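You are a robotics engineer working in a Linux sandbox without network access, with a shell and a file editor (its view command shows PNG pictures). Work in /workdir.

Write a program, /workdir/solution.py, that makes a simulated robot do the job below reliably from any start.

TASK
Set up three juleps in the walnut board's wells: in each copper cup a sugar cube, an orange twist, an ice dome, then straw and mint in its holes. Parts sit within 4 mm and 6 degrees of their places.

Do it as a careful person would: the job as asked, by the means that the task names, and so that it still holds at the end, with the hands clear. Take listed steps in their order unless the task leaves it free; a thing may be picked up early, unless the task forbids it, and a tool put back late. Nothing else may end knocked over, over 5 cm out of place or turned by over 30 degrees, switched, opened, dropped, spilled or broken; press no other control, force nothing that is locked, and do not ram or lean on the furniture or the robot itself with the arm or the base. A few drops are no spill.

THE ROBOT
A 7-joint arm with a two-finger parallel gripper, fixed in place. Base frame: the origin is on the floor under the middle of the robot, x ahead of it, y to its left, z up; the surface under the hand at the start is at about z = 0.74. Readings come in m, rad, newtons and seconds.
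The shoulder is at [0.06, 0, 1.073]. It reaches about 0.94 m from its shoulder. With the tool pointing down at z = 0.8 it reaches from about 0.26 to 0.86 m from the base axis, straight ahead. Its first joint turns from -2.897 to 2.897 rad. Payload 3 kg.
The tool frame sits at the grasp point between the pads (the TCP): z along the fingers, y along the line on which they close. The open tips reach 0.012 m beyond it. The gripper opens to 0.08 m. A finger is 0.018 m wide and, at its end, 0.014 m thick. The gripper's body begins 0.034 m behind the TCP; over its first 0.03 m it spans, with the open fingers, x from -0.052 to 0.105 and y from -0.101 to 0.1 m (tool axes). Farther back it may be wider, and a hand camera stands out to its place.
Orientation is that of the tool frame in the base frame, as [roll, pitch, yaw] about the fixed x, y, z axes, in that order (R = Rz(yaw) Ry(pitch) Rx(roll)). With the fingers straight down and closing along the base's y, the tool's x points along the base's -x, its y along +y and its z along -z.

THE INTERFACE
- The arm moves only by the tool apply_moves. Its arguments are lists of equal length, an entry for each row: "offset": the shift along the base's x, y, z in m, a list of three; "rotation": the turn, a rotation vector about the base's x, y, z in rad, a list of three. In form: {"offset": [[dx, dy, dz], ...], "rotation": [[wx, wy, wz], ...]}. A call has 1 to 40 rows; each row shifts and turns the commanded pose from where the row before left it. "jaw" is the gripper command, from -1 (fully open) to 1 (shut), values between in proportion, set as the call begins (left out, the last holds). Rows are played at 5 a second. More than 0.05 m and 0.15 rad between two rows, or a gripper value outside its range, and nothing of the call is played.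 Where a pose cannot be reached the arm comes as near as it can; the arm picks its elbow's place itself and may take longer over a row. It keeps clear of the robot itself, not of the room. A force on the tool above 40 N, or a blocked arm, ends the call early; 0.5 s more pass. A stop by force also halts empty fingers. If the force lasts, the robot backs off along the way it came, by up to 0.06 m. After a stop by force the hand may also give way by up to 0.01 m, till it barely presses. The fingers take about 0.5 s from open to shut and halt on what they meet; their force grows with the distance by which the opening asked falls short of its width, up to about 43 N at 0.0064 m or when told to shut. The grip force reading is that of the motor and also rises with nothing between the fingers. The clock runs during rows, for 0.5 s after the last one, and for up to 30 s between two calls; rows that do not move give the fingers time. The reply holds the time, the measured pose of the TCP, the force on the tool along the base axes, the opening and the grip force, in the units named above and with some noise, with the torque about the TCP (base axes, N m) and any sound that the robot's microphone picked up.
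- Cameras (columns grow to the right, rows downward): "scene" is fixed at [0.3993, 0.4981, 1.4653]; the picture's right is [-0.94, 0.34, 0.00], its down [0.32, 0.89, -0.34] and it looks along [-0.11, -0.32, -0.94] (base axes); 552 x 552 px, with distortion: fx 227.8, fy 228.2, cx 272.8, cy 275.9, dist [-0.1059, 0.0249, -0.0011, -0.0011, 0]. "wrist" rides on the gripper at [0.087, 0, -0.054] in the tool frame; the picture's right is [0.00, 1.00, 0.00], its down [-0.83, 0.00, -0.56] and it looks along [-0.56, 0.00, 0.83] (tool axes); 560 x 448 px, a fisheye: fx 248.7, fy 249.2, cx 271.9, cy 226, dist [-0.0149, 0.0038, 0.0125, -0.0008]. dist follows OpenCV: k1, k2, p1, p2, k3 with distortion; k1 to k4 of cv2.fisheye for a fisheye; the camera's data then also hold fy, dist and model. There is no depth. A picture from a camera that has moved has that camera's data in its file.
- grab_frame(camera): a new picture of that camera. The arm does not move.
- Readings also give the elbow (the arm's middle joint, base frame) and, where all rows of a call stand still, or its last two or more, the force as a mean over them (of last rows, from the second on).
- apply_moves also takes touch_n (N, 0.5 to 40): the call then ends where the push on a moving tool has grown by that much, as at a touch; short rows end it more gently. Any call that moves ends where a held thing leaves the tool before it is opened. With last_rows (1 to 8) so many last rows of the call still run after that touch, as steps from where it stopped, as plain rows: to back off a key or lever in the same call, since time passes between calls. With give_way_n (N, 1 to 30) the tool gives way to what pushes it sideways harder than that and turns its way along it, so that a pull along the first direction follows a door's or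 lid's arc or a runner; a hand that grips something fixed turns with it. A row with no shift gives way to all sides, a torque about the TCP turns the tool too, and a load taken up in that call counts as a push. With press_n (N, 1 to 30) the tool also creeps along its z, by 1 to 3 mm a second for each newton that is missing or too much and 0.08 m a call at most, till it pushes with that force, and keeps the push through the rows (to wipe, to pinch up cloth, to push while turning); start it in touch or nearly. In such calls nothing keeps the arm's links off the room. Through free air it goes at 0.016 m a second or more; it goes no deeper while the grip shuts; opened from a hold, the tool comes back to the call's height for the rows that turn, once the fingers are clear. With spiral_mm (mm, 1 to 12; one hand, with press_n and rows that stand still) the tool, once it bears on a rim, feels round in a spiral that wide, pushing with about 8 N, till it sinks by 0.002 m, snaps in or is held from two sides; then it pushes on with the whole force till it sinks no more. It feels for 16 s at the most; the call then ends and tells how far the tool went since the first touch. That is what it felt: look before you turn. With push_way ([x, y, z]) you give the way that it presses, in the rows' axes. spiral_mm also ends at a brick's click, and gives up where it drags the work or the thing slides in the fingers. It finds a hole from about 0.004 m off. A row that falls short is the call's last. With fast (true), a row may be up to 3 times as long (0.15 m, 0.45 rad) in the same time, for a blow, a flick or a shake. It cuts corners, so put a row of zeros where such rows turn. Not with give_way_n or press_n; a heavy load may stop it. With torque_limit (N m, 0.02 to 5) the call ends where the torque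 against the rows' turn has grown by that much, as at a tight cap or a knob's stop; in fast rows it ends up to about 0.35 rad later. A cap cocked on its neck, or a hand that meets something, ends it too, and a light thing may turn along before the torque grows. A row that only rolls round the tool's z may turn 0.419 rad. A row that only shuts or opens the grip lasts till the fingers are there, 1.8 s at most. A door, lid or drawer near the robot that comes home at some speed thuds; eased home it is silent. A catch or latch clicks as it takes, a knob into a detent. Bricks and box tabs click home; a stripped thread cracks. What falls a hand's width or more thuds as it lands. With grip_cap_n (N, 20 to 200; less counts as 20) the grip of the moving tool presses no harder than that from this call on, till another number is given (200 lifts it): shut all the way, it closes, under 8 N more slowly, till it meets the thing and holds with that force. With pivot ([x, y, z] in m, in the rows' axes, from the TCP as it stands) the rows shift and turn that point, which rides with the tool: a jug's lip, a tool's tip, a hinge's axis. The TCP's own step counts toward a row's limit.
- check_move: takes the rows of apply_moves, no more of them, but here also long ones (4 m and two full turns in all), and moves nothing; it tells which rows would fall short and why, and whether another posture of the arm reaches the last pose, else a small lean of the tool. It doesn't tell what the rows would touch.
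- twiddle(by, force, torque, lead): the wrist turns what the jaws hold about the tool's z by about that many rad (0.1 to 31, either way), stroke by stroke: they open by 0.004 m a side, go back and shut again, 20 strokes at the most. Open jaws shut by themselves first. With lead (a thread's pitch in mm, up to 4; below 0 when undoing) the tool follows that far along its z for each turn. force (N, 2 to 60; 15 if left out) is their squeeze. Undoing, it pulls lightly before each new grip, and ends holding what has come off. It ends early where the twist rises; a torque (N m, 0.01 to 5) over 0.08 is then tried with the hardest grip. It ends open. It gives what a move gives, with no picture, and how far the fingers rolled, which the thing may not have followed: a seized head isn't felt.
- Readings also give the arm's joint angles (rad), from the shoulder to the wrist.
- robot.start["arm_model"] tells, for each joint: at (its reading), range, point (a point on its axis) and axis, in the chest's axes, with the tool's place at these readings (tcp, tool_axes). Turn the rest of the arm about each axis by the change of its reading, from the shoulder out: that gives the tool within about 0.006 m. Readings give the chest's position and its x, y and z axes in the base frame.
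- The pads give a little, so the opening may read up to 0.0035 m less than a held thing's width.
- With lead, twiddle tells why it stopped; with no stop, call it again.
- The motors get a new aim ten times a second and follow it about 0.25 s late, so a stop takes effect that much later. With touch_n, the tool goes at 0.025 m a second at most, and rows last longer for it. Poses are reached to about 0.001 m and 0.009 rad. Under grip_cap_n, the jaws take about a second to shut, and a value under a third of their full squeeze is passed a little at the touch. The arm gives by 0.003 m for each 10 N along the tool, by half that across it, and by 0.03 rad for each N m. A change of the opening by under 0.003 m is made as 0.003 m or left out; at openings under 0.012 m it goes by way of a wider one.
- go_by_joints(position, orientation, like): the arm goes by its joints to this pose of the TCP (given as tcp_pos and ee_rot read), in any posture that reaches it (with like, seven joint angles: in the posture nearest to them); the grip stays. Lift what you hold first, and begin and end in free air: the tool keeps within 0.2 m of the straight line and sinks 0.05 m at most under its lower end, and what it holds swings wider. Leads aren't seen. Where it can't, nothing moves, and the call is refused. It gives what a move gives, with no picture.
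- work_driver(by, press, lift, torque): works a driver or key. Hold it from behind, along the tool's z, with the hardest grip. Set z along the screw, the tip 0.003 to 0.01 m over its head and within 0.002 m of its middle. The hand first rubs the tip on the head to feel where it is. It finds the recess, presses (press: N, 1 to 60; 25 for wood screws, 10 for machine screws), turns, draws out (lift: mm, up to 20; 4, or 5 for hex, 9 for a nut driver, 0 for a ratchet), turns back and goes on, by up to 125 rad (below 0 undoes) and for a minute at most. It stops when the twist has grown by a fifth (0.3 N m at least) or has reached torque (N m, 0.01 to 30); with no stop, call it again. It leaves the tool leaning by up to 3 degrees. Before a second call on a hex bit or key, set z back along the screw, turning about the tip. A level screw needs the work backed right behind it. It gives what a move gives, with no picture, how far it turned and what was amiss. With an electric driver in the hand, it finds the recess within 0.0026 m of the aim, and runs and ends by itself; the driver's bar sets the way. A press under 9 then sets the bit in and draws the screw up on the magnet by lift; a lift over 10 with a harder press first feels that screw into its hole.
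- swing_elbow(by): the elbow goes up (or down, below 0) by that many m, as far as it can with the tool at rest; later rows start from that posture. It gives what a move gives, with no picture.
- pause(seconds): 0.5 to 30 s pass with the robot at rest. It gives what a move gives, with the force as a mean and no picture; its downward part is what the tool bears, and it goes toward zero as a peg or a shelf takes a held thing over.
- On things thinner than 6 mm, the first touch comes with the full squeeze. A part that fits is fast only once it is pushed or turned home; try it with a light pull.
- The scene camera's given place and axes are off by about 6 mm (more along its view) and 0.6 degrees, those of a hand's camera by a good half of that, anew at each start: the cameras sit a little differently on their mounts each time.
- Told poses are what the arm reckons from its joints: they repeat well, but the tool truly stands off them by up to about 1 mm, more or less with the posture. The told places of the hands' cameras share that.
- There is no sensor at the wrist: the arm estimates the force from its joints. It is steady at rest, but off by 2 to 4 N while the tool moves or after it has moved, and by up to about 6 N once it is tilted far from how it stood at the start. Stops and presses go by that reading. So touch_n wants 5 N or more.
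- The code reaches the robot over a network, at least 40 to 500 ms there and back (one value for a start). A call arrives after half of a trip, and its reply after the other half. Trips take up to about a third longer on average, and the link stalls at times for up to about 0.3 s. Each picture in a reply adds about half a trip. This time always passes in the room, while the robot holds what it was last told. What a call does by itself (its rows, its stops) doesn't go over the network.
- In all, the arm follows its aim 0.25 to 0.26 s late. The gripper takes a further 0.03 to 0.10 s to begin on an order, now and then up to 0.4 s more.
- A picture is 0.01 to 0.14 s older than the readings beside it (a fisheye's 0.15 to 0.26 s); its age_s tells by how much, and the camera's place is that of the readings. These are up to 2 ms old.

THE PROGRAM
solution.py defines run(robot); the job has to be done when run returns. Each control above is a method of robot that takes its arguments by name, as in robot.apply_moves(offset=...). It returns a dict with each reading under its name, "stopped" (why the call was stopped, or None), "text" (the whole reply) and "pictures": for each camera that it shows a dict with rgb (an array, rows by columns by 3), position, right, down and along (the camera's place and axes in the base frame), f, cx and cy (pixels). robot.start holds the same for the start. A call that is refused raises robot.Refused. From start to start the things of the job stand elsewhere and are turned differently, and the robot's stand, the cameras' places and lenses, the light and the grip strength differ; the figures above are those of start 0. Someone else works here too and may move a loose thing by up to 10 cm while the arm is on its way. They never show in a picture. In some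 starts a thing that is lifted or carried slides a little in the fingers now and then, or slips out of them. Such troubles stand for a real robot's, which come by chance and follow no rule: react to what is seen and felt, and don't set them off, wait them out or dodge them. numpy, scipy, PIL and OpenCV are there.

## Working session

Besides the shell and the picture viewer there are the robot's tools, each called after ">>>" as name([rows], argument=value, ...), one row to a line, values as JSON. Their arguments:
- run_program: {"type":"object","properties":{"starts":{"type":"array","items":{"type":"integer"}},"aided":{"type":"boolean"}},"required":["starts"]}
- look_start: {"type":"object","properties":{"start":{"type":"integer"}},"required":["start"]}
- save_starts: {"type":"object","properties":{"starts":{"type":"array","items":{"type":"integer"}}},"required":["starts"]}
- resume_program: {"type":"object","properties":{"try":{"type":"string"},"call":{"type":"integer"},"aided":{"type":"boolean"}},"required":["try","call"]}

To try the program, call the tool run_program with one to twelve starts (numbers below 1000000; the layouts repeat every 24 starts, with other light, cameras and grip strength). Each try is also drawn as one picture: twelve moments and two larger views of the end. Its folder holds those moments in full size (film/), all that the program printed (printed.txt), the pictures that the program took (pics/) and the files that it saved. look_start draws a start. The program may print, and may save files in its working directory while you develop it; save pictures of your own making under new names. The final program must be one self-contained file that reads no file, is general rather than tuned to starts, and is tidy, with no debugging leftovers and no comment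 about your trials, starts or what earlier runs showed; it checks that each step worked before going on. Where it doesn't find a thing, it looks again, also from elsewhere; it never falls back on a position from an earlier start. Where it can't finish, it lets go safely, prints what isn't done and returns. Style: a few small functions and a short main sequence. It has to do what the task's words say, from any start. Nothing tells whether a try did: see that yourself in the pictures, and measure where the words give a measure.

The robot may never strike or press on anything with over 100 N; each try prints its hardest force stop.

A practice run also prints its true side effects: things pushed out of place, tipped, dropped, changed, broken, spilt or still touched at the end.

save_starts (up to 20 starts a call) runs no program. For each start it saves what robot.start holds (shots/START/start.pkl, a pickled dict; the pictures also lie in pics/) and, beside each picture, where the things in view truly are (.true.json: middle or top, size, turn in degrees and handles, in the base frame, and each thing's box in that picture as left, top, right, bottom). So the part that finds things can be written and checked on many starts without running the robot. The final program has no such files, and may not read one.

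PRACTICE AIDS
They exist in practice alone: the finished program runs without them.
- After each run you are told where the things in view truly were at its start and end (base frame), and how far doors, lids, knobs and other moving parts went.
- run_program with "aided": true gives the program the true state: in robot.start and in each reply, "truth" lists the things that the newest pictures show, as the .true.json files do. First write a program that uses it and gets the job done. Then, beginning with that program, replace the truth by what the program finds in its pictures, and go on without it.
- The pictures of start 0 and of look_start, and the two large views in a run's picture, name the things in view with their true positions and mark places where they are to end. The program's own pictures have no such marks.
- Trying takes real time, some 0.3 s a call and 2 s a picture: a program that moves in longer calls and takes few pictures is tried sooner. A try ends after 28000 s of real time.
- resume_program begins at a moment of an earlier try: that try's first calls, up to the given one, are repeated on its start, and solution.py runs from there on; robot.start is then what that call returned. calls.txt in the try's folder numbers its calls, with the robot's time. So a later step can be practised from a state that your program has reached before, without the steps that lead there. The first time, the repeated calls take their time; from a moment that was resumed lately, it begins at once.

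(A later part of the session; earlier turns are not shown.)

```bash
cd /workdir && cat src/h_plan.py src/i_hand.py
```

```text
# ------------------------------------------------------------------ choosing a grip

def tips(pose):
    """The corners of the fingertips, seen along the line on which they close."""
    return pose([[-PAD[0], 0, FINGERTIP], [PAD[0], 0, FINGERTIP]])


def grasp_on(kind, tilt, yaw):
    """The tool's pose in a part's frame. Leaves, and things taken aslant, are held nearer to the fingertips."""
    if kind in (CUBE, TWIST):
        return Pose((kind.grip - PAD[2] + (0.004 if kind is CUBE else 0.008) * abs(tilt)) * UP, facing(yaw, tilt)).backed(PAD[2])
    return Pose(kind.grip * UP, facing(yaw, tilt)).backed(0.004 * (kind is MINT or abs(tilt) > 0.5))


def girth(part, tool):
    """How wide a part is between the pads of a tool at this pose. A stalk's crown is a little flattened."""
    return part.kind.width * (1 - 0.2 * (part.kind is MINT) * (part.way @ tool.R[:, 1]) ** 2)


def crown_grasps(stalk):
    """Tool poses that take a lying stalk by its leaves from any side, with the fingers beside its stem,
    each with a cost for how near to the pads' edges it holds them."""
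    crown, options = stalk.pose(CROWN * UP), []
    for yaw, tilt, roll in product(ALL_ROUND, np.outer([1, -1], [0.04, 0.12, 0.2, 0.32, 0.5, 0.75]).flat, (0.0, 0.2, -0.2)):
        R = facing(yaw, tilt) @ turn([roll, 0.0, 0.0])
        if stalk.way @ R[:, 2] < -0.8:
            continue
        stem = np.outer(np.linspace(-0.06, -0.01, 26), stalk.way @ R)
        stem = stem[np.abs(stem[:, 1]) > 0.012]
        for aside, depth in product((0.0, 0.005, -0.005, 0.0085, -0.0085), (0.001, 0.0065, 0.01, 0.014)):
            pose = Pose(crown - R @ [aside, 0.0, depth], R)
            beside = np.maximum(np.abs(stem[:, 0] + aside) - PAD[0], stem[:, 2] + depth - FINGERTIP)
            if (beside[np.abs(stem[:, 1]) < 0.036] > STEM_RADIUS + 0.0007).all():
                options.append((pose, 0.5 * abs(roll) + 80 * abs(aside) + 100 * depth))
    return options


def parting(kind):
    """The opening that lets go of a part."""
    return kind.opening if kind in (CUP, DOME, MINT) else kind.width + 0.005


def release_pose(kind, seat, grasp):
    """The tool's pose for letting go of a part over its seat, the fingertips just clear of the cup or the straw."""
    pose = seat @ grasp
    if kind in (CUP, STRAW) or (kind is MINT and abs(pose.R[:, 0] @ seat.R[:, 0]) > 0.99):
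        return pose
    top = seat.p[2] + (STICK + 0.003 if kind is MINT else CUP_HEIGHT - kind.seat[2] + 0.0015)
    return pose.shifted(UP * (top - tips(pose)[:, 2].min()))


def clear_of_counter(pose, kind):
    """The tool's pose, raised if the hand would touch the counter as it lets go of a part there."""
    return pose.shifted(UP * max(COUNTER + 0.002 - pose(hand_skin(parting(kind)))[:, 2].min(), 0.0))


def sight_line(grasp):
    """Points between the camera and the foot of a held stick, in the tool frame."""
    return np.linspace(LENS, grasp.inverse()(0.03 * UP), 40)[:-4]


class Planner:
    """Weighs tool poses by the room round the hand and by the arm's reach."""
    LIMIT = 11.0

    def __init__(self, joints, relief):
        self.joints, self.relief, self.shunned = joints, relief, []

    def cost(self, pose, hand):
        lean = np.arccos(np.clip(-pose.R[2, 2], -1, 1))
        if lean > 1.55:
            return np.inf
        failed = sum(np.linalg.norm(pose.p - other.p) < 0.012 and np.abs(pose.R - other.R).max() < 0.4
                     for other in self.shunned)
        return max(self.relief.fine(pose(hand)), self.relief.fine(pose.backed(0.04)(hand))) + 0.3 * lean ** 2 + 3 * failed

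    def strain(self, pose, rise):
        """The cost of reaching a pose, and the same pose this much higher, with the arm."""
        postures = []
        for near in (pose, pose.backed(0.03), pose.shifted(rise * UP)):
            postures.append(self.joints.solve(near))
            if postures[-1] is None:
                return np.inf
        forearm = self.joints.forearm(postures[0])
        return self.relief.fine(forearm) + 0.3 * self.relief.fine(forearm - 0.03 * UP) + self.joints.unease(postures[0])

    def costs(self, poses, hand, rise=0.025):
        """The cost of each pose; those out of reach, and those much worse than the best, count as impossible."""
        costs, best = np.array([self.cost(pose, hand) for pose in poses]), np.inf
        for k in np.argsort(costs):
            costs[k] += self.strain(poses[k], rise) if costs[k] < min(self.LIMIT, best + 4) else np.inf
            best = min(best, costs[k])
        return np.where(costs < self.LIMIT, costs, np.inf)

    def best(self, options, opening):
        """The least cost among poses that each bring a cost of their own, and the pose that has it."""
        hand, best = hand_skin(opening), (np.inf, None)
        for pose, cost in sorted(options, key=lambda option: option[1]):
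            for weigh in (lambda: self.cost(pose, hand), lambda: self.strain(pose, 0.02)):
                cost += weigh() if cost < min(best[0], self.LIMIT) else np.inf
            if cost < min(best[0], self.LIMIT):
                best = (cost, pose)
        return best

    def grasp(self, part, seat, at_pick, at_seat):
        """The cost of the best way to take a part to its seat, the grasp, and the seat's turn that goes with it,
        given what else stands about at either end."""
        kind, best = part.kind, (np.inf, None, 0.0)
        yaws, rise = np.array(kind.sides), 0.07 if kind in (DOME, STRAW, MINT) else 0.025
        spin = np.abs(wrap(yaws[:, None] - yaws))
        alike = np.abs(wrap(spin, 2 * np.pi / kind.turns)) < 1e-6
        turning = np.where(alike, 0.0 if kind.turns == ROUND else 0.3 * (spin > 0.1), np.inf)
        picking, seating = self.among(at_pick), self.among(at_seat)
        for rank, tilt in enumerate(kind.tilts):
            grasps = [grasp_on(kind, tilt, yaw) for yaw in yaws]
            slant = 0.15 * rank + 1.5 * (kind in (CUBE, TWIST) and rank > 0)
            if slant < best[0]:
                pick = picking.costs([part.pose @ grasp for grasp in grasps], hand_skin(kind.opening)) + slant
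                if pick.min() < best[0]:
                    hand = np.vstack([hand_skin(parting(kind))] + [sight_line(grasps[0])] * (kind is MINT))
                    total = pick[:, None] + turning + seating.costs([release_pose(kind, seat, g) for g in grasps], hand, rise)
                    i, j = np.unravel_index(total.argmin(), total.shape)
                    best = min(best, (total[i, j], grasps[i], yaws[j] - yaws[i]), key=lambda option: option[0])
        return best

    def poker(self, stalk, seat):
        """The cost of the best way to take a stalk and stir round a seat with it, the grasp, and the tool's axes there."""
        best = (np.inf, None, None)
        for tilt in (0.75, 0.62, 0.9, 1.1):
            grasps = [grasp_on(MINT, tilt, yaw) for yaw in ALL_ROUND]
            pick = self.costs([stalk.pose @ grasp for grasp in grasps], hand_skin(MINT.opening)) + tilt
            if pick.min() < best[0]:
                roaming = np.vstack([hand_skin(MINT.width) + way @ grasps[0].R for way in 0.016 * circle(4)])
                work = self.costs([seat @ grasp for grasp in grasps], roaming, 0.11)
                best = min(best, (pick.min() + work.min(), grasps[pick.argmin()], seat.R @ grasps[work.argmin()].R),
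                           key=lambda option: option[0])
        return best

    def among(self, parts):
        """A planner for which these parts stand about."""
        planner = copy(self)
        planner.relief = copy(self.relief).stand(parts)
        return planner


# ------------------------------------------------------------------ moving, looking and gripping

class Trouble(Exception):
    """Something that keeps a step from going as planned."""


class Missing(Trouble):
    """A trouble that another go at the step wouldn't mend."""


class Hand(Arm):
    """The arm with its camera and its load. It keeps clear of what its relief holds."""

    def __init__(self, robot):
        super().__init__(robot)
        self.mount, self.white, self.relief = np.zeros(6), None, None
        self.load = self.held = self.span = None
        self.sights, self.dice = [], np.random.default_rng(0)

    def shape(self):
        """Points on the hand and its load, in the tool frame."""
        load = [self.held(skin(self.load.kind, 0.004))] if self.load else []
        return np.vstack([hand_skin(self.width)] + load)

    def headroom(self, pose, shape):
        return self.relief.headroom(pose(shape)) if self.relief else 0.0

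    def holds(self, kind):
        """A straw is held too lightly for the grip force to tell; the camera checks on that."""
        return abs(self.width - self.span) < 0.004 and (self.squeeze > 3 or kind is STRAW)

    def check_load(self):
        if self.load and not self.holds(self.load.kind):
            raise Trouble(f"a {self.load.kind.name} slipped from the fingers")

    def go(self, *poses, **options):
        arrived = self.move(*poses, **options)
        self.check_load()
        if not arrived:
            raise Trouble("the arm was stopped on its way")

    def within_reach(self, pose):
        """The pose, drawn towards the middle of the arm's range as far as it has to be."""
        way = heading(self.joints.azimuth(pose.p)) * np.sign(0.55 - apart(pose.p, self.joints.shoulder))
        nearer = (pose.shifted(pull * way) for pull in np.arange(0, 0.3, 0.015))
        return next((near for near in nearer if self.joints.solve(near) is not None), pose)

    def pass_over(self, goal):
        """Goes to a pose, over whatever stands in the way; tells whether the joints could follow."""
        shape, path = self.shape(), [self.aim] + self.steps(self.aim, goal, 0.015)
        rises, way = [self.headroom(pose, shape) for pose in path], []
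        if max(rises) > 0.001:
            level = max(pose.p[2] + max(rise, 0.0) for pose, rise in zip(path, rises))
            way = [self.within_reach(Pose(at_height(end.p, level), end.R)) for end in (self.aim, self.aim, goal, goal)]
        arrived = self.move(*way, goal, goal, goal, goal)
        self.check_load()
        if self.stopped:
            raise Trouble("the arm met something on its way")
        return arrived

    def aloft(self, pose):
        """A pose like this one, high over the counter and at an easy reach."""
        return self.within_reach(Pose(at_height(self.joints.shoulder, 1.09) + 0.47 * heading(self.joints.azimuth(pose.p)),
                                      pose.R))

    def unwind(self, goal):
        """Rises, straightening a wrist that has flipped over, and takes a fresh posture high over the goal."""
        self.pass_over(self.aloft(self.aim))
        for _ in range(8):
            if self.pose.p[2] > 0.99:
                return self.by_joints(self.aloft(goal))
            self.move(Pose(self.pose.p + 0.05 * UP, self.joints.forward(np.r_[self.q[:5], max(self.q[5], -0.2), self.q[6]])[1]))

    def travel(self, goal):
        """Goes to a pose, and unwinds the arm where it has wound itself up on the way."""
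        if not self.pass_over(goal) or self.joints.wound_up(self.q):
            self.unwind(goal)
            if not self.pass_over(goal):
                raise Trouble("the arm couldn't get to a place")

    def frame(self):
        self.rest()
        self.check_load()
        data = self.robot.grab_frame(camera="wrist")["pictures"]["wrist"]
        self.sights.append((self.pose.R, told_axes(data)))
        return data, self.pose, self.width

    def snap(self):
        """A picture, with the tool's pose as the camera's data tell it, which is finer than the arm's reading."""
        data, pose, width = self.frame()
        tool = Pose(pose.p, told_axes(data).T @ tool_from_camera(self.sights)[0])
        return Picture(data, tool, width, self.mount, self.white)

    def level(self, axes):
        """Rocks the wrist until it comes to rest along these axes, more exactly than it can be told to."""
        goal = Pose(self.aim.p, tool_from_camera(self.sights)[1] @ axes)
        for slack in np.linspace(0.0008, 0.002, 50):
            if (np.linalg.norm(self.pose.R[:, 2] - goal.R[:, 2]) < slack + 0.0004
                    and np.linalg.norm(self.snap().tool.R[:, 2] - axes[:, 2]) < slack):
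                return
            self.go(Pose(goal.p, turn(self.dice.uniform(-0.04, 0.04, 3)) @ goal.R), goal)

    def settle(self, goal, slack=0.0004):
        """Nudges the load until its foot stands over the goal's, making up for the play in the joints."""
        for allowed in np.linspace(slack, 2 * slack, 16):
            miss = goal.p - (self.pose @ self.held).p
            if np.hypot(*miss[:2]) < allowed:
                return
            self.go(self.aim.shifted(np.clip(0.8 * miss, -0.002, 0.002) * [1, 1, 0]))

    def viewpoint(self, lens, yaw, tilt):
        """The pose that takes the camera to a place, or as near as the arm and the things on the counter let it."""
        azimuth, shape = self.joints.azimuth(lens), self.shape()
        yaw = azimuth + np.clip(0.8 + wrap(yaw - azimuth - 0.8), -1.85, 3.45)
        way = heading(azimuth) * np.sign(0.55 - apart(lens, self.joints.shoulder))
        for pull, lean in product(np.arange(0, 0.3, 0.02), (0.0, 0.15, 0.3)):
            R = turn(lean * np.cross(UP, way)) @ facing(yaw, tilt)
            pose = Pose(lens + pull * way - R @ LENS, R)
            pose = pose.shifted(UP * max(self.headroom(pose, shape), 0.0))
            if self.joints.solve(pose) is not None:
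                return pose
        return self.aim

    def look(self, lens, yaw, tilt=0.0):
        self.travel(self.viewpoint(lens, yaw, tilt))
        return self.snap()

    def look_round(self, spot, yaw, height=0.16, spread=0.3):
        """Three pictures of a spot from above, facing along yaw unless another way gets nearer."""
        best = (np.inf, [])
        for aside in (0.0, 0.5 * np.pi, -0.5 * np.pi, np.pi):
            lenses = spot + height * (UP + spread * np.array([[-1.1, 1, 0], [-1.1, -1, 0], [0.4, 0, 0]])
                                      @ turn((yaw + aside) * UP).T)
            poses = [self.viewpoint(lens, yaw + aside, -0.15) for lens in lenses]
            miss = sum(2 * apart(pose(LENS), lens) + 0.5 * (pose(LENS) - lens)[2] for pose, lens in zip(poses, lenses))
            best = min(best, (miss + 0.01 * abs(aside), poses), key=lambda option: option[0])
            if best[0] < 0.03:
                break
        pictures = []
        for pose in best[1]:
            self.travel(pose)
            pictures.append(self.snap())
        return pictures

    def firmness(self):
        """The grip force, as the mean of a few readings."""
        readings = []
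        for _ in range(4):
            self.play(self.aim)
            readings.append(self.squeeze)
        return np.mean(readings)

    def pinch_lightly(self, kind):
        """The jaws stop only roughly where asked, and would crush a straw if asked for less than its width.
        So they close to about that width until they happen to bite, and the bite lasts through a small lift."""
        here = self.aim
        for spare in np.r_[np.linspace(0.0004, 0.0001, 30), np.linspace(0.0001, 0.0, 15)]:
            self.open(kind.pinch + spare, rows=5)
            if self.squeeze > 0.9 and self.firmness() > 1.3:
                self.go(here.shifted(0.004 * UP))
                if self.firmness() > 1.1:
                    self.go(here)
                    return True
                self.go(here)
            elif self.width < kind.width - 0.0008:
                return False
            self.open(self.dice.uniform(0.013, kind.opening))
        return False

    def grip(self, part, grasp):
        """Closes on a part and works out how it sits between the pads."""
        self.span = girth(part, self.pose)
        if part.kind is STRAW:
            caught = self.pinch_lightly(STRAW)
        else:
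            self.open(part.kind.pinch + self.span - part.kind.width)
            self.play(self.aim)
            caught = self.holds(part.kind)
        if not caught:
            raise Trouble(f"the fingers missed a {part.kind.name}")
        off = self.snap().tool.inverse() @ part.pose @ grasp
        self.load, self.span = part, self.width
        self.held = Pose(off.p * [1, 0, 1], turn(turn_vector(off.R) * [0, 1, 0])) @ grasp.inverse()

    def release(self):
        """Lets go, and draws the fingers back. A stalk is first loosened, so that it can't fall sideways."""
        part, self.load = self.load, None
        part.pose = self.pose @ self.held
        if part.kind is MINT:
            self.open(self.width + 0.003, rows=4)
        self.open(parting(part.kind))
        self.go(self.aim, self.aim.backed(0.04), stride=0.015)
```

```bash
cd /workdir && cat src/j_count.py src/e_find.py
```

```text
# ------------------------------------------------------------------ knowing the counter

class Counter:
    """The board, the parts that lie loose, and those that have been put in their places."""

    def __init__(self, hand, middle, far):
        self.hand, self.middle, self.far = hand, middle, far
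        self.board, self.loose, self.placed = None, [], [{}, {}, {}]
        self.planner = None

    def things(self, *but):
        placed = [part for well in self.placed for part in well.values()]
        return [part for part in [self.board, *self.loose, *placed] if part not in but]

    def refresh(self):
        self.hand.relief.stand(self.things(self.hand.load))

    def host(self, kind, well):
        """What carries a part of this kind, or None while that is missing."""
        return self.board if kind is CUP else self.placed[well].get(DOME if kind in (STRAW, MINT) else CUP)

    def place(self, kind, well):
        """Where a part belongs on the board."""
        stack = {CUP, kind, DOME} if kind in (STRAW, MINT) else {CUP, kind}
        return self.board.pose @ Pose(np.sum([part.seat for part in stack], 0) + [(well - 1) * WELL_PITCH, 0, 0], np.eye(3))

    def seat(self, kind, well):
        """Where a part has to go, the way that what carries it has come to stand."""
        host, place = self.host(kind, well), self.place(kind, well)
        if host.kind is DOME:
            return Pose(host.pose(kind.seat), turn(host.yaw * UP))
        # The stalk is going to lean to the left; a twist's tail puts its middle to the right of its coil's.
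        place = place.shifted(place.R @ {DOME: [0.0008, 0, 0], TWIST: [-0.0012, -0.0005, 0]}.get(kind, np.zeros(3)))
        return place if kind is CUP else place.shifted(0.6 * at_height(host.foot - self.place(CUP, well).p, 0.0))

    def floor(self, well):
        """The middle of a cup's floor, with the board's axes."""
        return Pose(at_height(self.placed[well][CUP].foot, self.place(CUBE, well).p[2]), self.board.pose.R)

    def contents(self, well, pictures):
        """The cube and twist that have been put into a cup, as far as the pictures show them there."""
        parts = [fit_in_cup(kind, pictures, self.floor(well)) for kind in (CUBE, TWIST) if kind in self.placed[well]]
        return [part for part in parts if part.quality > 0.5]

    def plan(self, part, seat, host=None, *gone):
        """The cost of taking a part to a seat, the grasp, and the turn of the seat that goes with it."""
        open_host = host if part.kind in (CUBE, TWIST, DOME) else None
        return self.planner.grasp(part, seat, self.things(part, *gone), self.things(part, open_host, *gone))

    def choose(self, options, part):
        """The cost of the best of the tool's poses at a part, and the grasp that it makes."""
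        cost, pose = self.planner.among(self.things(part)).best(options, part.kind.opening)
        return cost, pose and part.pose.inverse() @ pose

    def note(self, kind, pictures, middle, reach):
        """Replaces what was known of a kind's loose parts round a place by what the pictures show."""
        placed = [well[kind] for well in self.placed if kind in well]
        kept = [part for part in self.loose if part.kind is kind and apart(part.middle, middle) >= reach]
        seen = [part.face(self.far - np.pi / 2) if kind in (CUBE, TWIST, DOME) else part
                for part in find(kind, pictures, middle, reach)
                if all(np.linalg.norm(part.middle - other.middle) > 0.015 for other in placed + kept)]
        self.loose = [part for part in self.loose if part.kind is not kind] + (kept + seen)[:3 - len(placed)]

    def look_about(self, kinds, spot):
        """Looks for the loose parts of these kinds round a place."""
        self.hand.open(0.06)
        pictures = self.hand.look_round(at_height(spot, COUNTER), self.hand.joints.split(self.hand.aim)[1], 0.28)
        for kind in kinds:
            self.note(kind, pictures, spot, 0.17)
        self.refresh()

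    def sweep(self, shift=0.0):
        """Pictures of the whole working area, taken in rows."""
        far, left = heading(self.far), heading(self.far + np.pi / 2)
        rows = ((-0.21, np.linspace(0.32, -0.38, 11), 0.0), (-0.03, np.linspace(-0.38, 0.32, 11), 0.0),
                (0.1, np.linspace(0.26, -0.3, 9), np.pi))
        return [self.hand.look(self.middle + (depth + shift + 0.02 * (-1) ** k) * far + side * left + 1.07 * UP,
                               self.far + yaw, -0.25)
                for depth, sides, yaw in rows for k, side in enumerate(sides)]

    def search(self, kinds, pictures):
        for kind in kinds:
            self.note(kind, pictures, self.middle - 0.1 * heading(self.far) - 0.03 * heading(self.far + np.pi / 2), 0.45)


def overview(hand, shift):
    """Frames from high over the counter, all round the front of the robot."""
    frames = []
    for azimuth, radius, yaw in ((-0.1, 0.42, 0), (0.15, 0.55, 0.7), (0.4, 0.45, 0), (0.6, 0.58, -0.7),
                                 (0.85, 0.45, 0), (1.05, 0.58, 0.7), (1.35, 0.45, 0)):
        lens = at_height(hand.joints.shoulder, 1.14) + (radius + shift) * heading(azimuth)
        hand.travel(hand.viewpoint(lens, azimuth + yaw, -0.15))
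        frames.append(hand.frame())
    return frames


def survey(hand):
    """Measures the camera's mount, then finds the parts and all that stands round them."""
    for shift in (0.0, 0.06, -0.05):
        frames = overview(hand, shift)
        hand.white = white_of([frame[0] for frame in frames])
        pictures = [Picture(*frame, hand.mount, hand.white) for frame in frames]
        hand.mount = calibrate(pictures)
        domes = np.array([dome.foot for dome in find(DOME, pictures, np.array([0.45, 0.3, 0.0]), 0.55)[:3]])
        if len(domes) >= 2:
            break
    else:
        raise Trouble("the ice domes are nowhere to be seen")
    middle = at_height(domes.mean(0), 0.0)
    row = np.linalg.svd((domes - domes.mean(0))[:, :2])[2][0]
    counter = Counter(hand, middle, bearing(middle) + wrap(bearing(row) + np.pi / 2 - bearing(middle), np.pi))
    for shift in (0.0, -0.05):
        pictures = counter.sweep(shift)
        boards = find(BOARD, pictures, middle - 0.12 * heading(counter.far), 0.4)
        if boards:
            break
    else:
        raise Trouble("the board is nowhere to be seen")
    counter.board = boards[0].face(counter.far - np.pi / 2)
    counter.search(KINDS[1:], pictures)
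    hand.relief = Relief(surfaces(pictures), plain_marble(pictures, middle), counter.things(), middle,
                         heading(counter.far))
    counter.planner = Planner(hand.joints, hand.relief)
    return counter


# ------------------------------------------------------------------ finding things by their edges

def steepest(profiles, span):
    """Where each profile rises most steeply, and by how much per metre."""
    slope = ndimage.gaussian_filter1d(profiles, 1.5, order=1, mode="nearest") / (span[1] - span[0])
    rows, best = np.arange(len(slope)), np.clip(slope.argmax(1), 1, len(span) - 2)
    before, top, after = slope[rows, best - 1], slope[rows, best], slope[rows, best + 1]
    shift = np.clip(0.5 * (before - after) / np.minimum(before - 2 * top + after, -1e-9), -1, 1)
    return span[best] + shift * (span[1] - span[0]), top


def fit_outline(pictures, outline, guess, slack, reaches=(0.005, 0.0025), shows=None, shade=lambda p: p.gray):
    """Fits an outline's figures to dark-to-bright edges; tells the share of the outline that was met.

    outline(figures) gives level edges as points, each with the direction to its brighter side.
    """
    figures = guess = np.array(guess, float)
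    slack = np.array(slack)
    for reach in reaches:
        points, normals = outline(figures)
        span, marks = np.linspace(-reach, reach, 21), []
        for picture in pictures:
            pixels, weight = picture.view_of(points[:, None] + span[:, None] * normals[:, None])
            offset, rise = steepest(picture.at(shade(picture), pixels), span)
            weight = weight.min(1) * (shows(picture, points, normals) if shows else 1.0)
            marks += [np.c_[np.arange(len(points)), np.tile(picture.place, (len(points), 1)),
                            points + offset[:, None] * normals, weight, rise][weight > 0]]
        marks = np.vstack(marks)
        if len(marks) < 12:
            return guess, 0.0
        index, lens, spot, clear = marks[:, 0].astype(int), marks[:, 1:4], marks[:, 4:7], ramp(marks[:, 8], 4, 20)
        weight = marks[:, 7] / marks[:, 7].max()

        def gaps(figures):
            points, normals = (part[index] for part in outline(figures))
            met = lens + (spot - lens) * ((points[:, 2] - lens[:, 2]) / (spot[:, 2] - lens[:, 2]))[:, None]
            return ((met - points) * normals).sum(1) / 0.0005

        def misfit(figures):
            gap = gaps(figures)
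            return np.r_[np.sqrt(weight * clear) * gap / (1 + gap ** 2) ** 0.35, (figures - guess) / slack]

        figures = least_squares(misfit, figures, x_scale=slack, max_nfev=30).x
    return figures, np.average(clear * (np.abs(gaps(figures)) < 2), weights=weight)


def rectangle(half_length, half_width, step):
    """Points round a rectangle, short of its corners, with their outward directions."""
    points, normals = [], []
    for side in (-1, 1):
        for t in np.linspace(-0.75, 0.75, max(int(1.5 * half_length / step), 5)):
            points.append([t * half_length, side * half_width, 0.0])
            normals.append([0.0, side, 0.0])
        for t in np.linspace(-0.75, 0.75, max(int(1.5 * half_width / step), 5)):
            points.append([side * half_length, t * half_width, 0.0])
            normals.append([side, 0.0, 0.0])
    return np.array(points), np.array(normals)


def far_side(picture, points, normals):
    """Tells which edges of a top face stand free against what lies behind them."""
    return ((points - picture.place) * normals).sum(1) > 0.0


def fit_board(pictures, middle, yaw):
    points, normals = rectangle(*BOARD_SIZE[:2], 0.004)
    sides, ways = len(points), circle(36)
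    points = np.vstack([points] + [ways * WELL_RADIUS + [k * WELL_PITCH, 0, 0] for k in (-1, 0, 1)])
    normals = np.vstack([normals, ways, ways, ways])
    well = np.arange(len(points)) >= sides

    def outline(f):
        grown = points + normals * np.where(well, f[4], f[3])[:, None]
        return grown @ turn(f[2] * UP).T + [f[0], f[1], COUNTER + BOARD_SIZE[2]], normals @ turn(f[2] * UP).T

    f, share = fit_outline(pictures, outline, [*middle[:2], yaw, 0, 0], [0.01, 0.01, 0.1, 1e-4, 1e-4],
                           (0.008, 0.004, 0.0025), lambda *edge: far_side(*edge) | well)
    return Part(BOARD, at_height(f, COUNTER), f[2], quality=share)


def find_boards(pictures, middle, reach):
    grid, (length, width, height) = Grid(middle, reach + BOARD_SIZE[0], 0.003), BOARD_SIZE
    walnut = blend(pictures, (ramp(p.red, 0.07, 0.15) * ramp(p.light, -0.15, -0.35) * ramp(p.blue, -0.42, -0.28)
                              for p in pictures), grid.points(COUNTER + height))
    score, middle, yaw = grid.best(
        lambda yaw: 3 * grid.box(walnut, yaw, length, width) - 2 * grid.box(walnut, yaw, length + 0.01, width + 0.01),
        np.radians(np.arange(0, 180, 2)), COUNTER)
    return sure([fit_board(pictures, middle, yaw)] if score > 0.6 else [], 0.35)


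def sure(parts, least):
    """The parts that were seen well enough, the best first, each once."""
    kept = []
    for part in sorted(parts, key=lambda part: -part.quality):
        if part.quality >= least and all(np.linalg.norm(part.middle - other.middle) > 0.008 for other in kept):
            kept.append(part)
    return kept


def fit_cup(pictures, rim):
    ways = circle(48)
    f, share = fit_outline(pictures, lambda f: (f[:3] + ways * f[3], ways), [*rim, CUP_MOUTH],
                           [0.01, 0.01, 0.002, 0.0003])
    return Part(CUP, f[:3] - CUP_HEIGHT * UP, quality=share)


def find_cups(pictures, middle, reach, floor=COUNTER):
    grid = Grid(middle, reach + 0.035, 0.002)
    inside = blend(pictures, (ramp(p.light, -0.7, -1.4) * ramp(p.red - p.blue, 0.0, 0.2) for p in pictures),
                   grid.points(floor + CUP_HEIGHT))
    score = grid.ring(inside, 0.019, 0.026) - grid.ring(inside, 0.030, 0.035)
    return sure([fit_cup(pictures, rim) for rim in grid.peaks(score, 0.3, 0.03, floor + CUP_HEIGHT)], 0.5)


def fit_near_arc(picture, middle, radius, reach, shade):
    """The middle of a level circle whose side towards the camera shows, and the share of that side that was met."""
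    ways = circle(72)
    ways = ways[ways @ unit(at_height(picture.place - middle, 0.0)) > 0.35]
    f, share = fit_outline([picture], lambda f: (at_height(f, middle[2]) + ways * f[2], ways), [*middle[:2], radius],
                           [0.01, 0.01, 0.0001], (reach, 0.004, 0.0025), shade=shade)
    return at_height(f, middle[2]), share


def fit_held_cup(picture, pose):
    """The cup that hangs from the fingers about at this pose, measured by the edge of its foot against marble."""
    foot, share = fit_near_arc(picture, pose.p, CUP_FOOT, 0.014, lambda p: 0.5 * ramp(p.red - p.blue, 0.45, 0.05))
    return hung(CUP, pose, foot, pose(CUP.grip * UP), share)


def fit_cup_and_well(picture, pose, seat):
    """The cup that hangs just over a well, and the seat in that well, by the dark gap that shows between them."""
    foot, share = fit_near_arc(picture, pose.p, CUP_FOOT, 0.005, lambda p: np.float32(p.rgb @ [-2, 0, 1]) / 250)
    mouth, clear = fit_near_arc(picture, seat(WELL_DEPTH * UP), WELL_RADIUS, 0.005, lambda p: 0.5 * p.light)
    return hung(CUP, pose, foot, pose(CUP.grip * UP), min(share, clear)), Pose(mouth - WELL_DEPTH * UP, seat.R)


def hung(kind, pose, foot, upper, quality):
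    """A part turned from a pose, no more than it takes to have its axis run from foot through upper."""
    part = Part(kind, foot, quality=quality)
    part.pose = Pose(foot, turn(swing(pose.R[:, 2], upper - foot)) @ pose.R)
    return part


def fit_dome(pictures, middle, yaw):
    ways, side = np.tile(circle(20), (2, 1)), np.repeat([-1.0, 1.0], 20)
    slope = np.outer(0.45 * side * ways[:, 0], UP)

    def outline(f):
        points = np.outer(side * HOLE_OFFSET, [1, 0, 0]) + (ways - slope) * f[4]
        return points @ turn(f[3] * UP).T + f[:3], ways @ turn(f[3] * UP).T

    f, share = fit_outline(pictures, outline, [*middle, yaw, HOLE_RADIUS], [0.005, 0.005, 0.002, 0.3, 0.0003],
                           (0.003, 0.002))
    return Part(DOME, f[:3] - HOLE_HEIGHT * UP, f[3], quality=share)


def find_domes(pictures, middle, reach, floor=COUNTER + FLOOR):
    grid, z = Grid(middle, reach + 0.022, 0.0012), floor + HOLE_HEIGHT
    gray, cool = cv2.split(blend(pictures, (np.dstack([p.gray, p.blue - p.red]) for p in pictures), grid.points(z)))
    around = grid.ring(gray, 0.006, 0.009)
    score = (1 - grid.ring(gray, 0.0, 0.0035) / (around + 0.05)) * ramp(around, 0.35, 0.6)
    holes = grid.peaks(score * ramp(grid.ring(cool, 0.006, 0.009), 0.02, 0.1), 0.15, 0.006, z)
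    return sure([fit_dome(pictures, (a + b) / 2, bearing(b - a)) for i, a in enumerate(holes) for b in holes[:i]
                 if abs(apart(a, b) - 2 * HOLE_OFFSET) < 0.004], 0.7)


def fit_cube(pictures, top):
    grid, half = Grid(top, 0.02, 0.0005), CUBE_SIDE / 2
    gray, near = blend(pictures, (p.gray for p in pictures), grid.points(top[2])), grid.round(top, 0.005)
    _, top, yaw = grid.best(lambda yaw: grid.box(gray, yaw, half, half) - grid.box(gray, yaw, 0.01, 0.01) + near,
                            np.radians(np.arange(0, 90, 5)), top[2])
    points, normals = rectangle(half, half, 0.001)

    def outline(f):
        return (points + normals * f[4]) @ turn(f[3] * UP).T + f[:3], -normals @ turn(f[3] * UP).T

    f, share = fit_outline(pictures, outline, [*top, yaw, 0.0], [0.003, 0.003, 0.0005, 0.2, 0.0003], (0.002, 0.0015),
                           lambda picture, points, normals: np.where(far_side(picture, points, -normals), 1.0, 0.3))
    return Part(CUBE, f[:3] - CUBE_SIDE * UP, f[3], quality=share)


def find_cubes(pictures, middle, reach, floor=COUNTER + FLOOR):
    grid = Grid(middle, reach + 0.017, 0.0012)
    white = blend(pictures, (np.minimum(p.gray, 1.1) * ramp(p.red - p.blue, 0.3, 0.15) for p in pictures),
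                  grid.points(floor + CUBE_SIDE))
    score = grid.ring(white, 0.0, 0.006) - grid.ring(white, 0.012, 0.017)
    return sure([fit_cube(pictures, top) for top in grid.peaks(score, 0.25, 0.008, floor + CUBE_SIDE)], 0.72)


def peel(picture):
    return ramp(picture.red, 0.15, 0.4) * ramp(picture.blue, -0.15, -0.5)


def fit_twist(pictures, top):
    """A twist by the two turns of its peel. They look the same from either end."""
    grid = Grid(top, 0.022, 0.0005)
    orange = blend(pictures, (peel(p) * np.minimum(p.gray / 0.5, 1.2) for p in pictures), grid.points(top[2]))
    near = grid.round(top, 0.006)

    def bands(x, y):
        return (abs(y) < 0.0075) & (abs(abs(x + 0.21 * y) - 0.005) < 0.0042)

    def beside(x, y):
        return (abs(y) < 0.011) & (abs(x + 0.21 * y) < 0.013) & ~bands(x, y)

    score, top, yaw = grid.best(
        lambda yaw: grid.mean(orange, bands, 0.015, yaw) - grid.mean(orange, beside, 0.019, yaw) + near,
        np.radians(np.arange(0, 180, 2)), top[2])
    return Part(TWIST, top - TWIST_TOP * UP, yaw, quality=score - 1)


def find_twists(pictures, middle, reach, floor=COUNTER + FLOOR):
    grid = Grid(middle, reach + 0.018, 0.0012)
    orange = blend(pictures, map(peel, pictures), grid.points(floor + TWIST_TOP))
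    score = grid.ring(orange, 0.0, 0.007) - 1.5 * grid.ring(orange, 0.014, 0.018)
    return sure([fit_twist(pictures, top) for top in grid.peaks(score, 0.5, 0.008, floor + TWIST_TOP)], 0.45)
```

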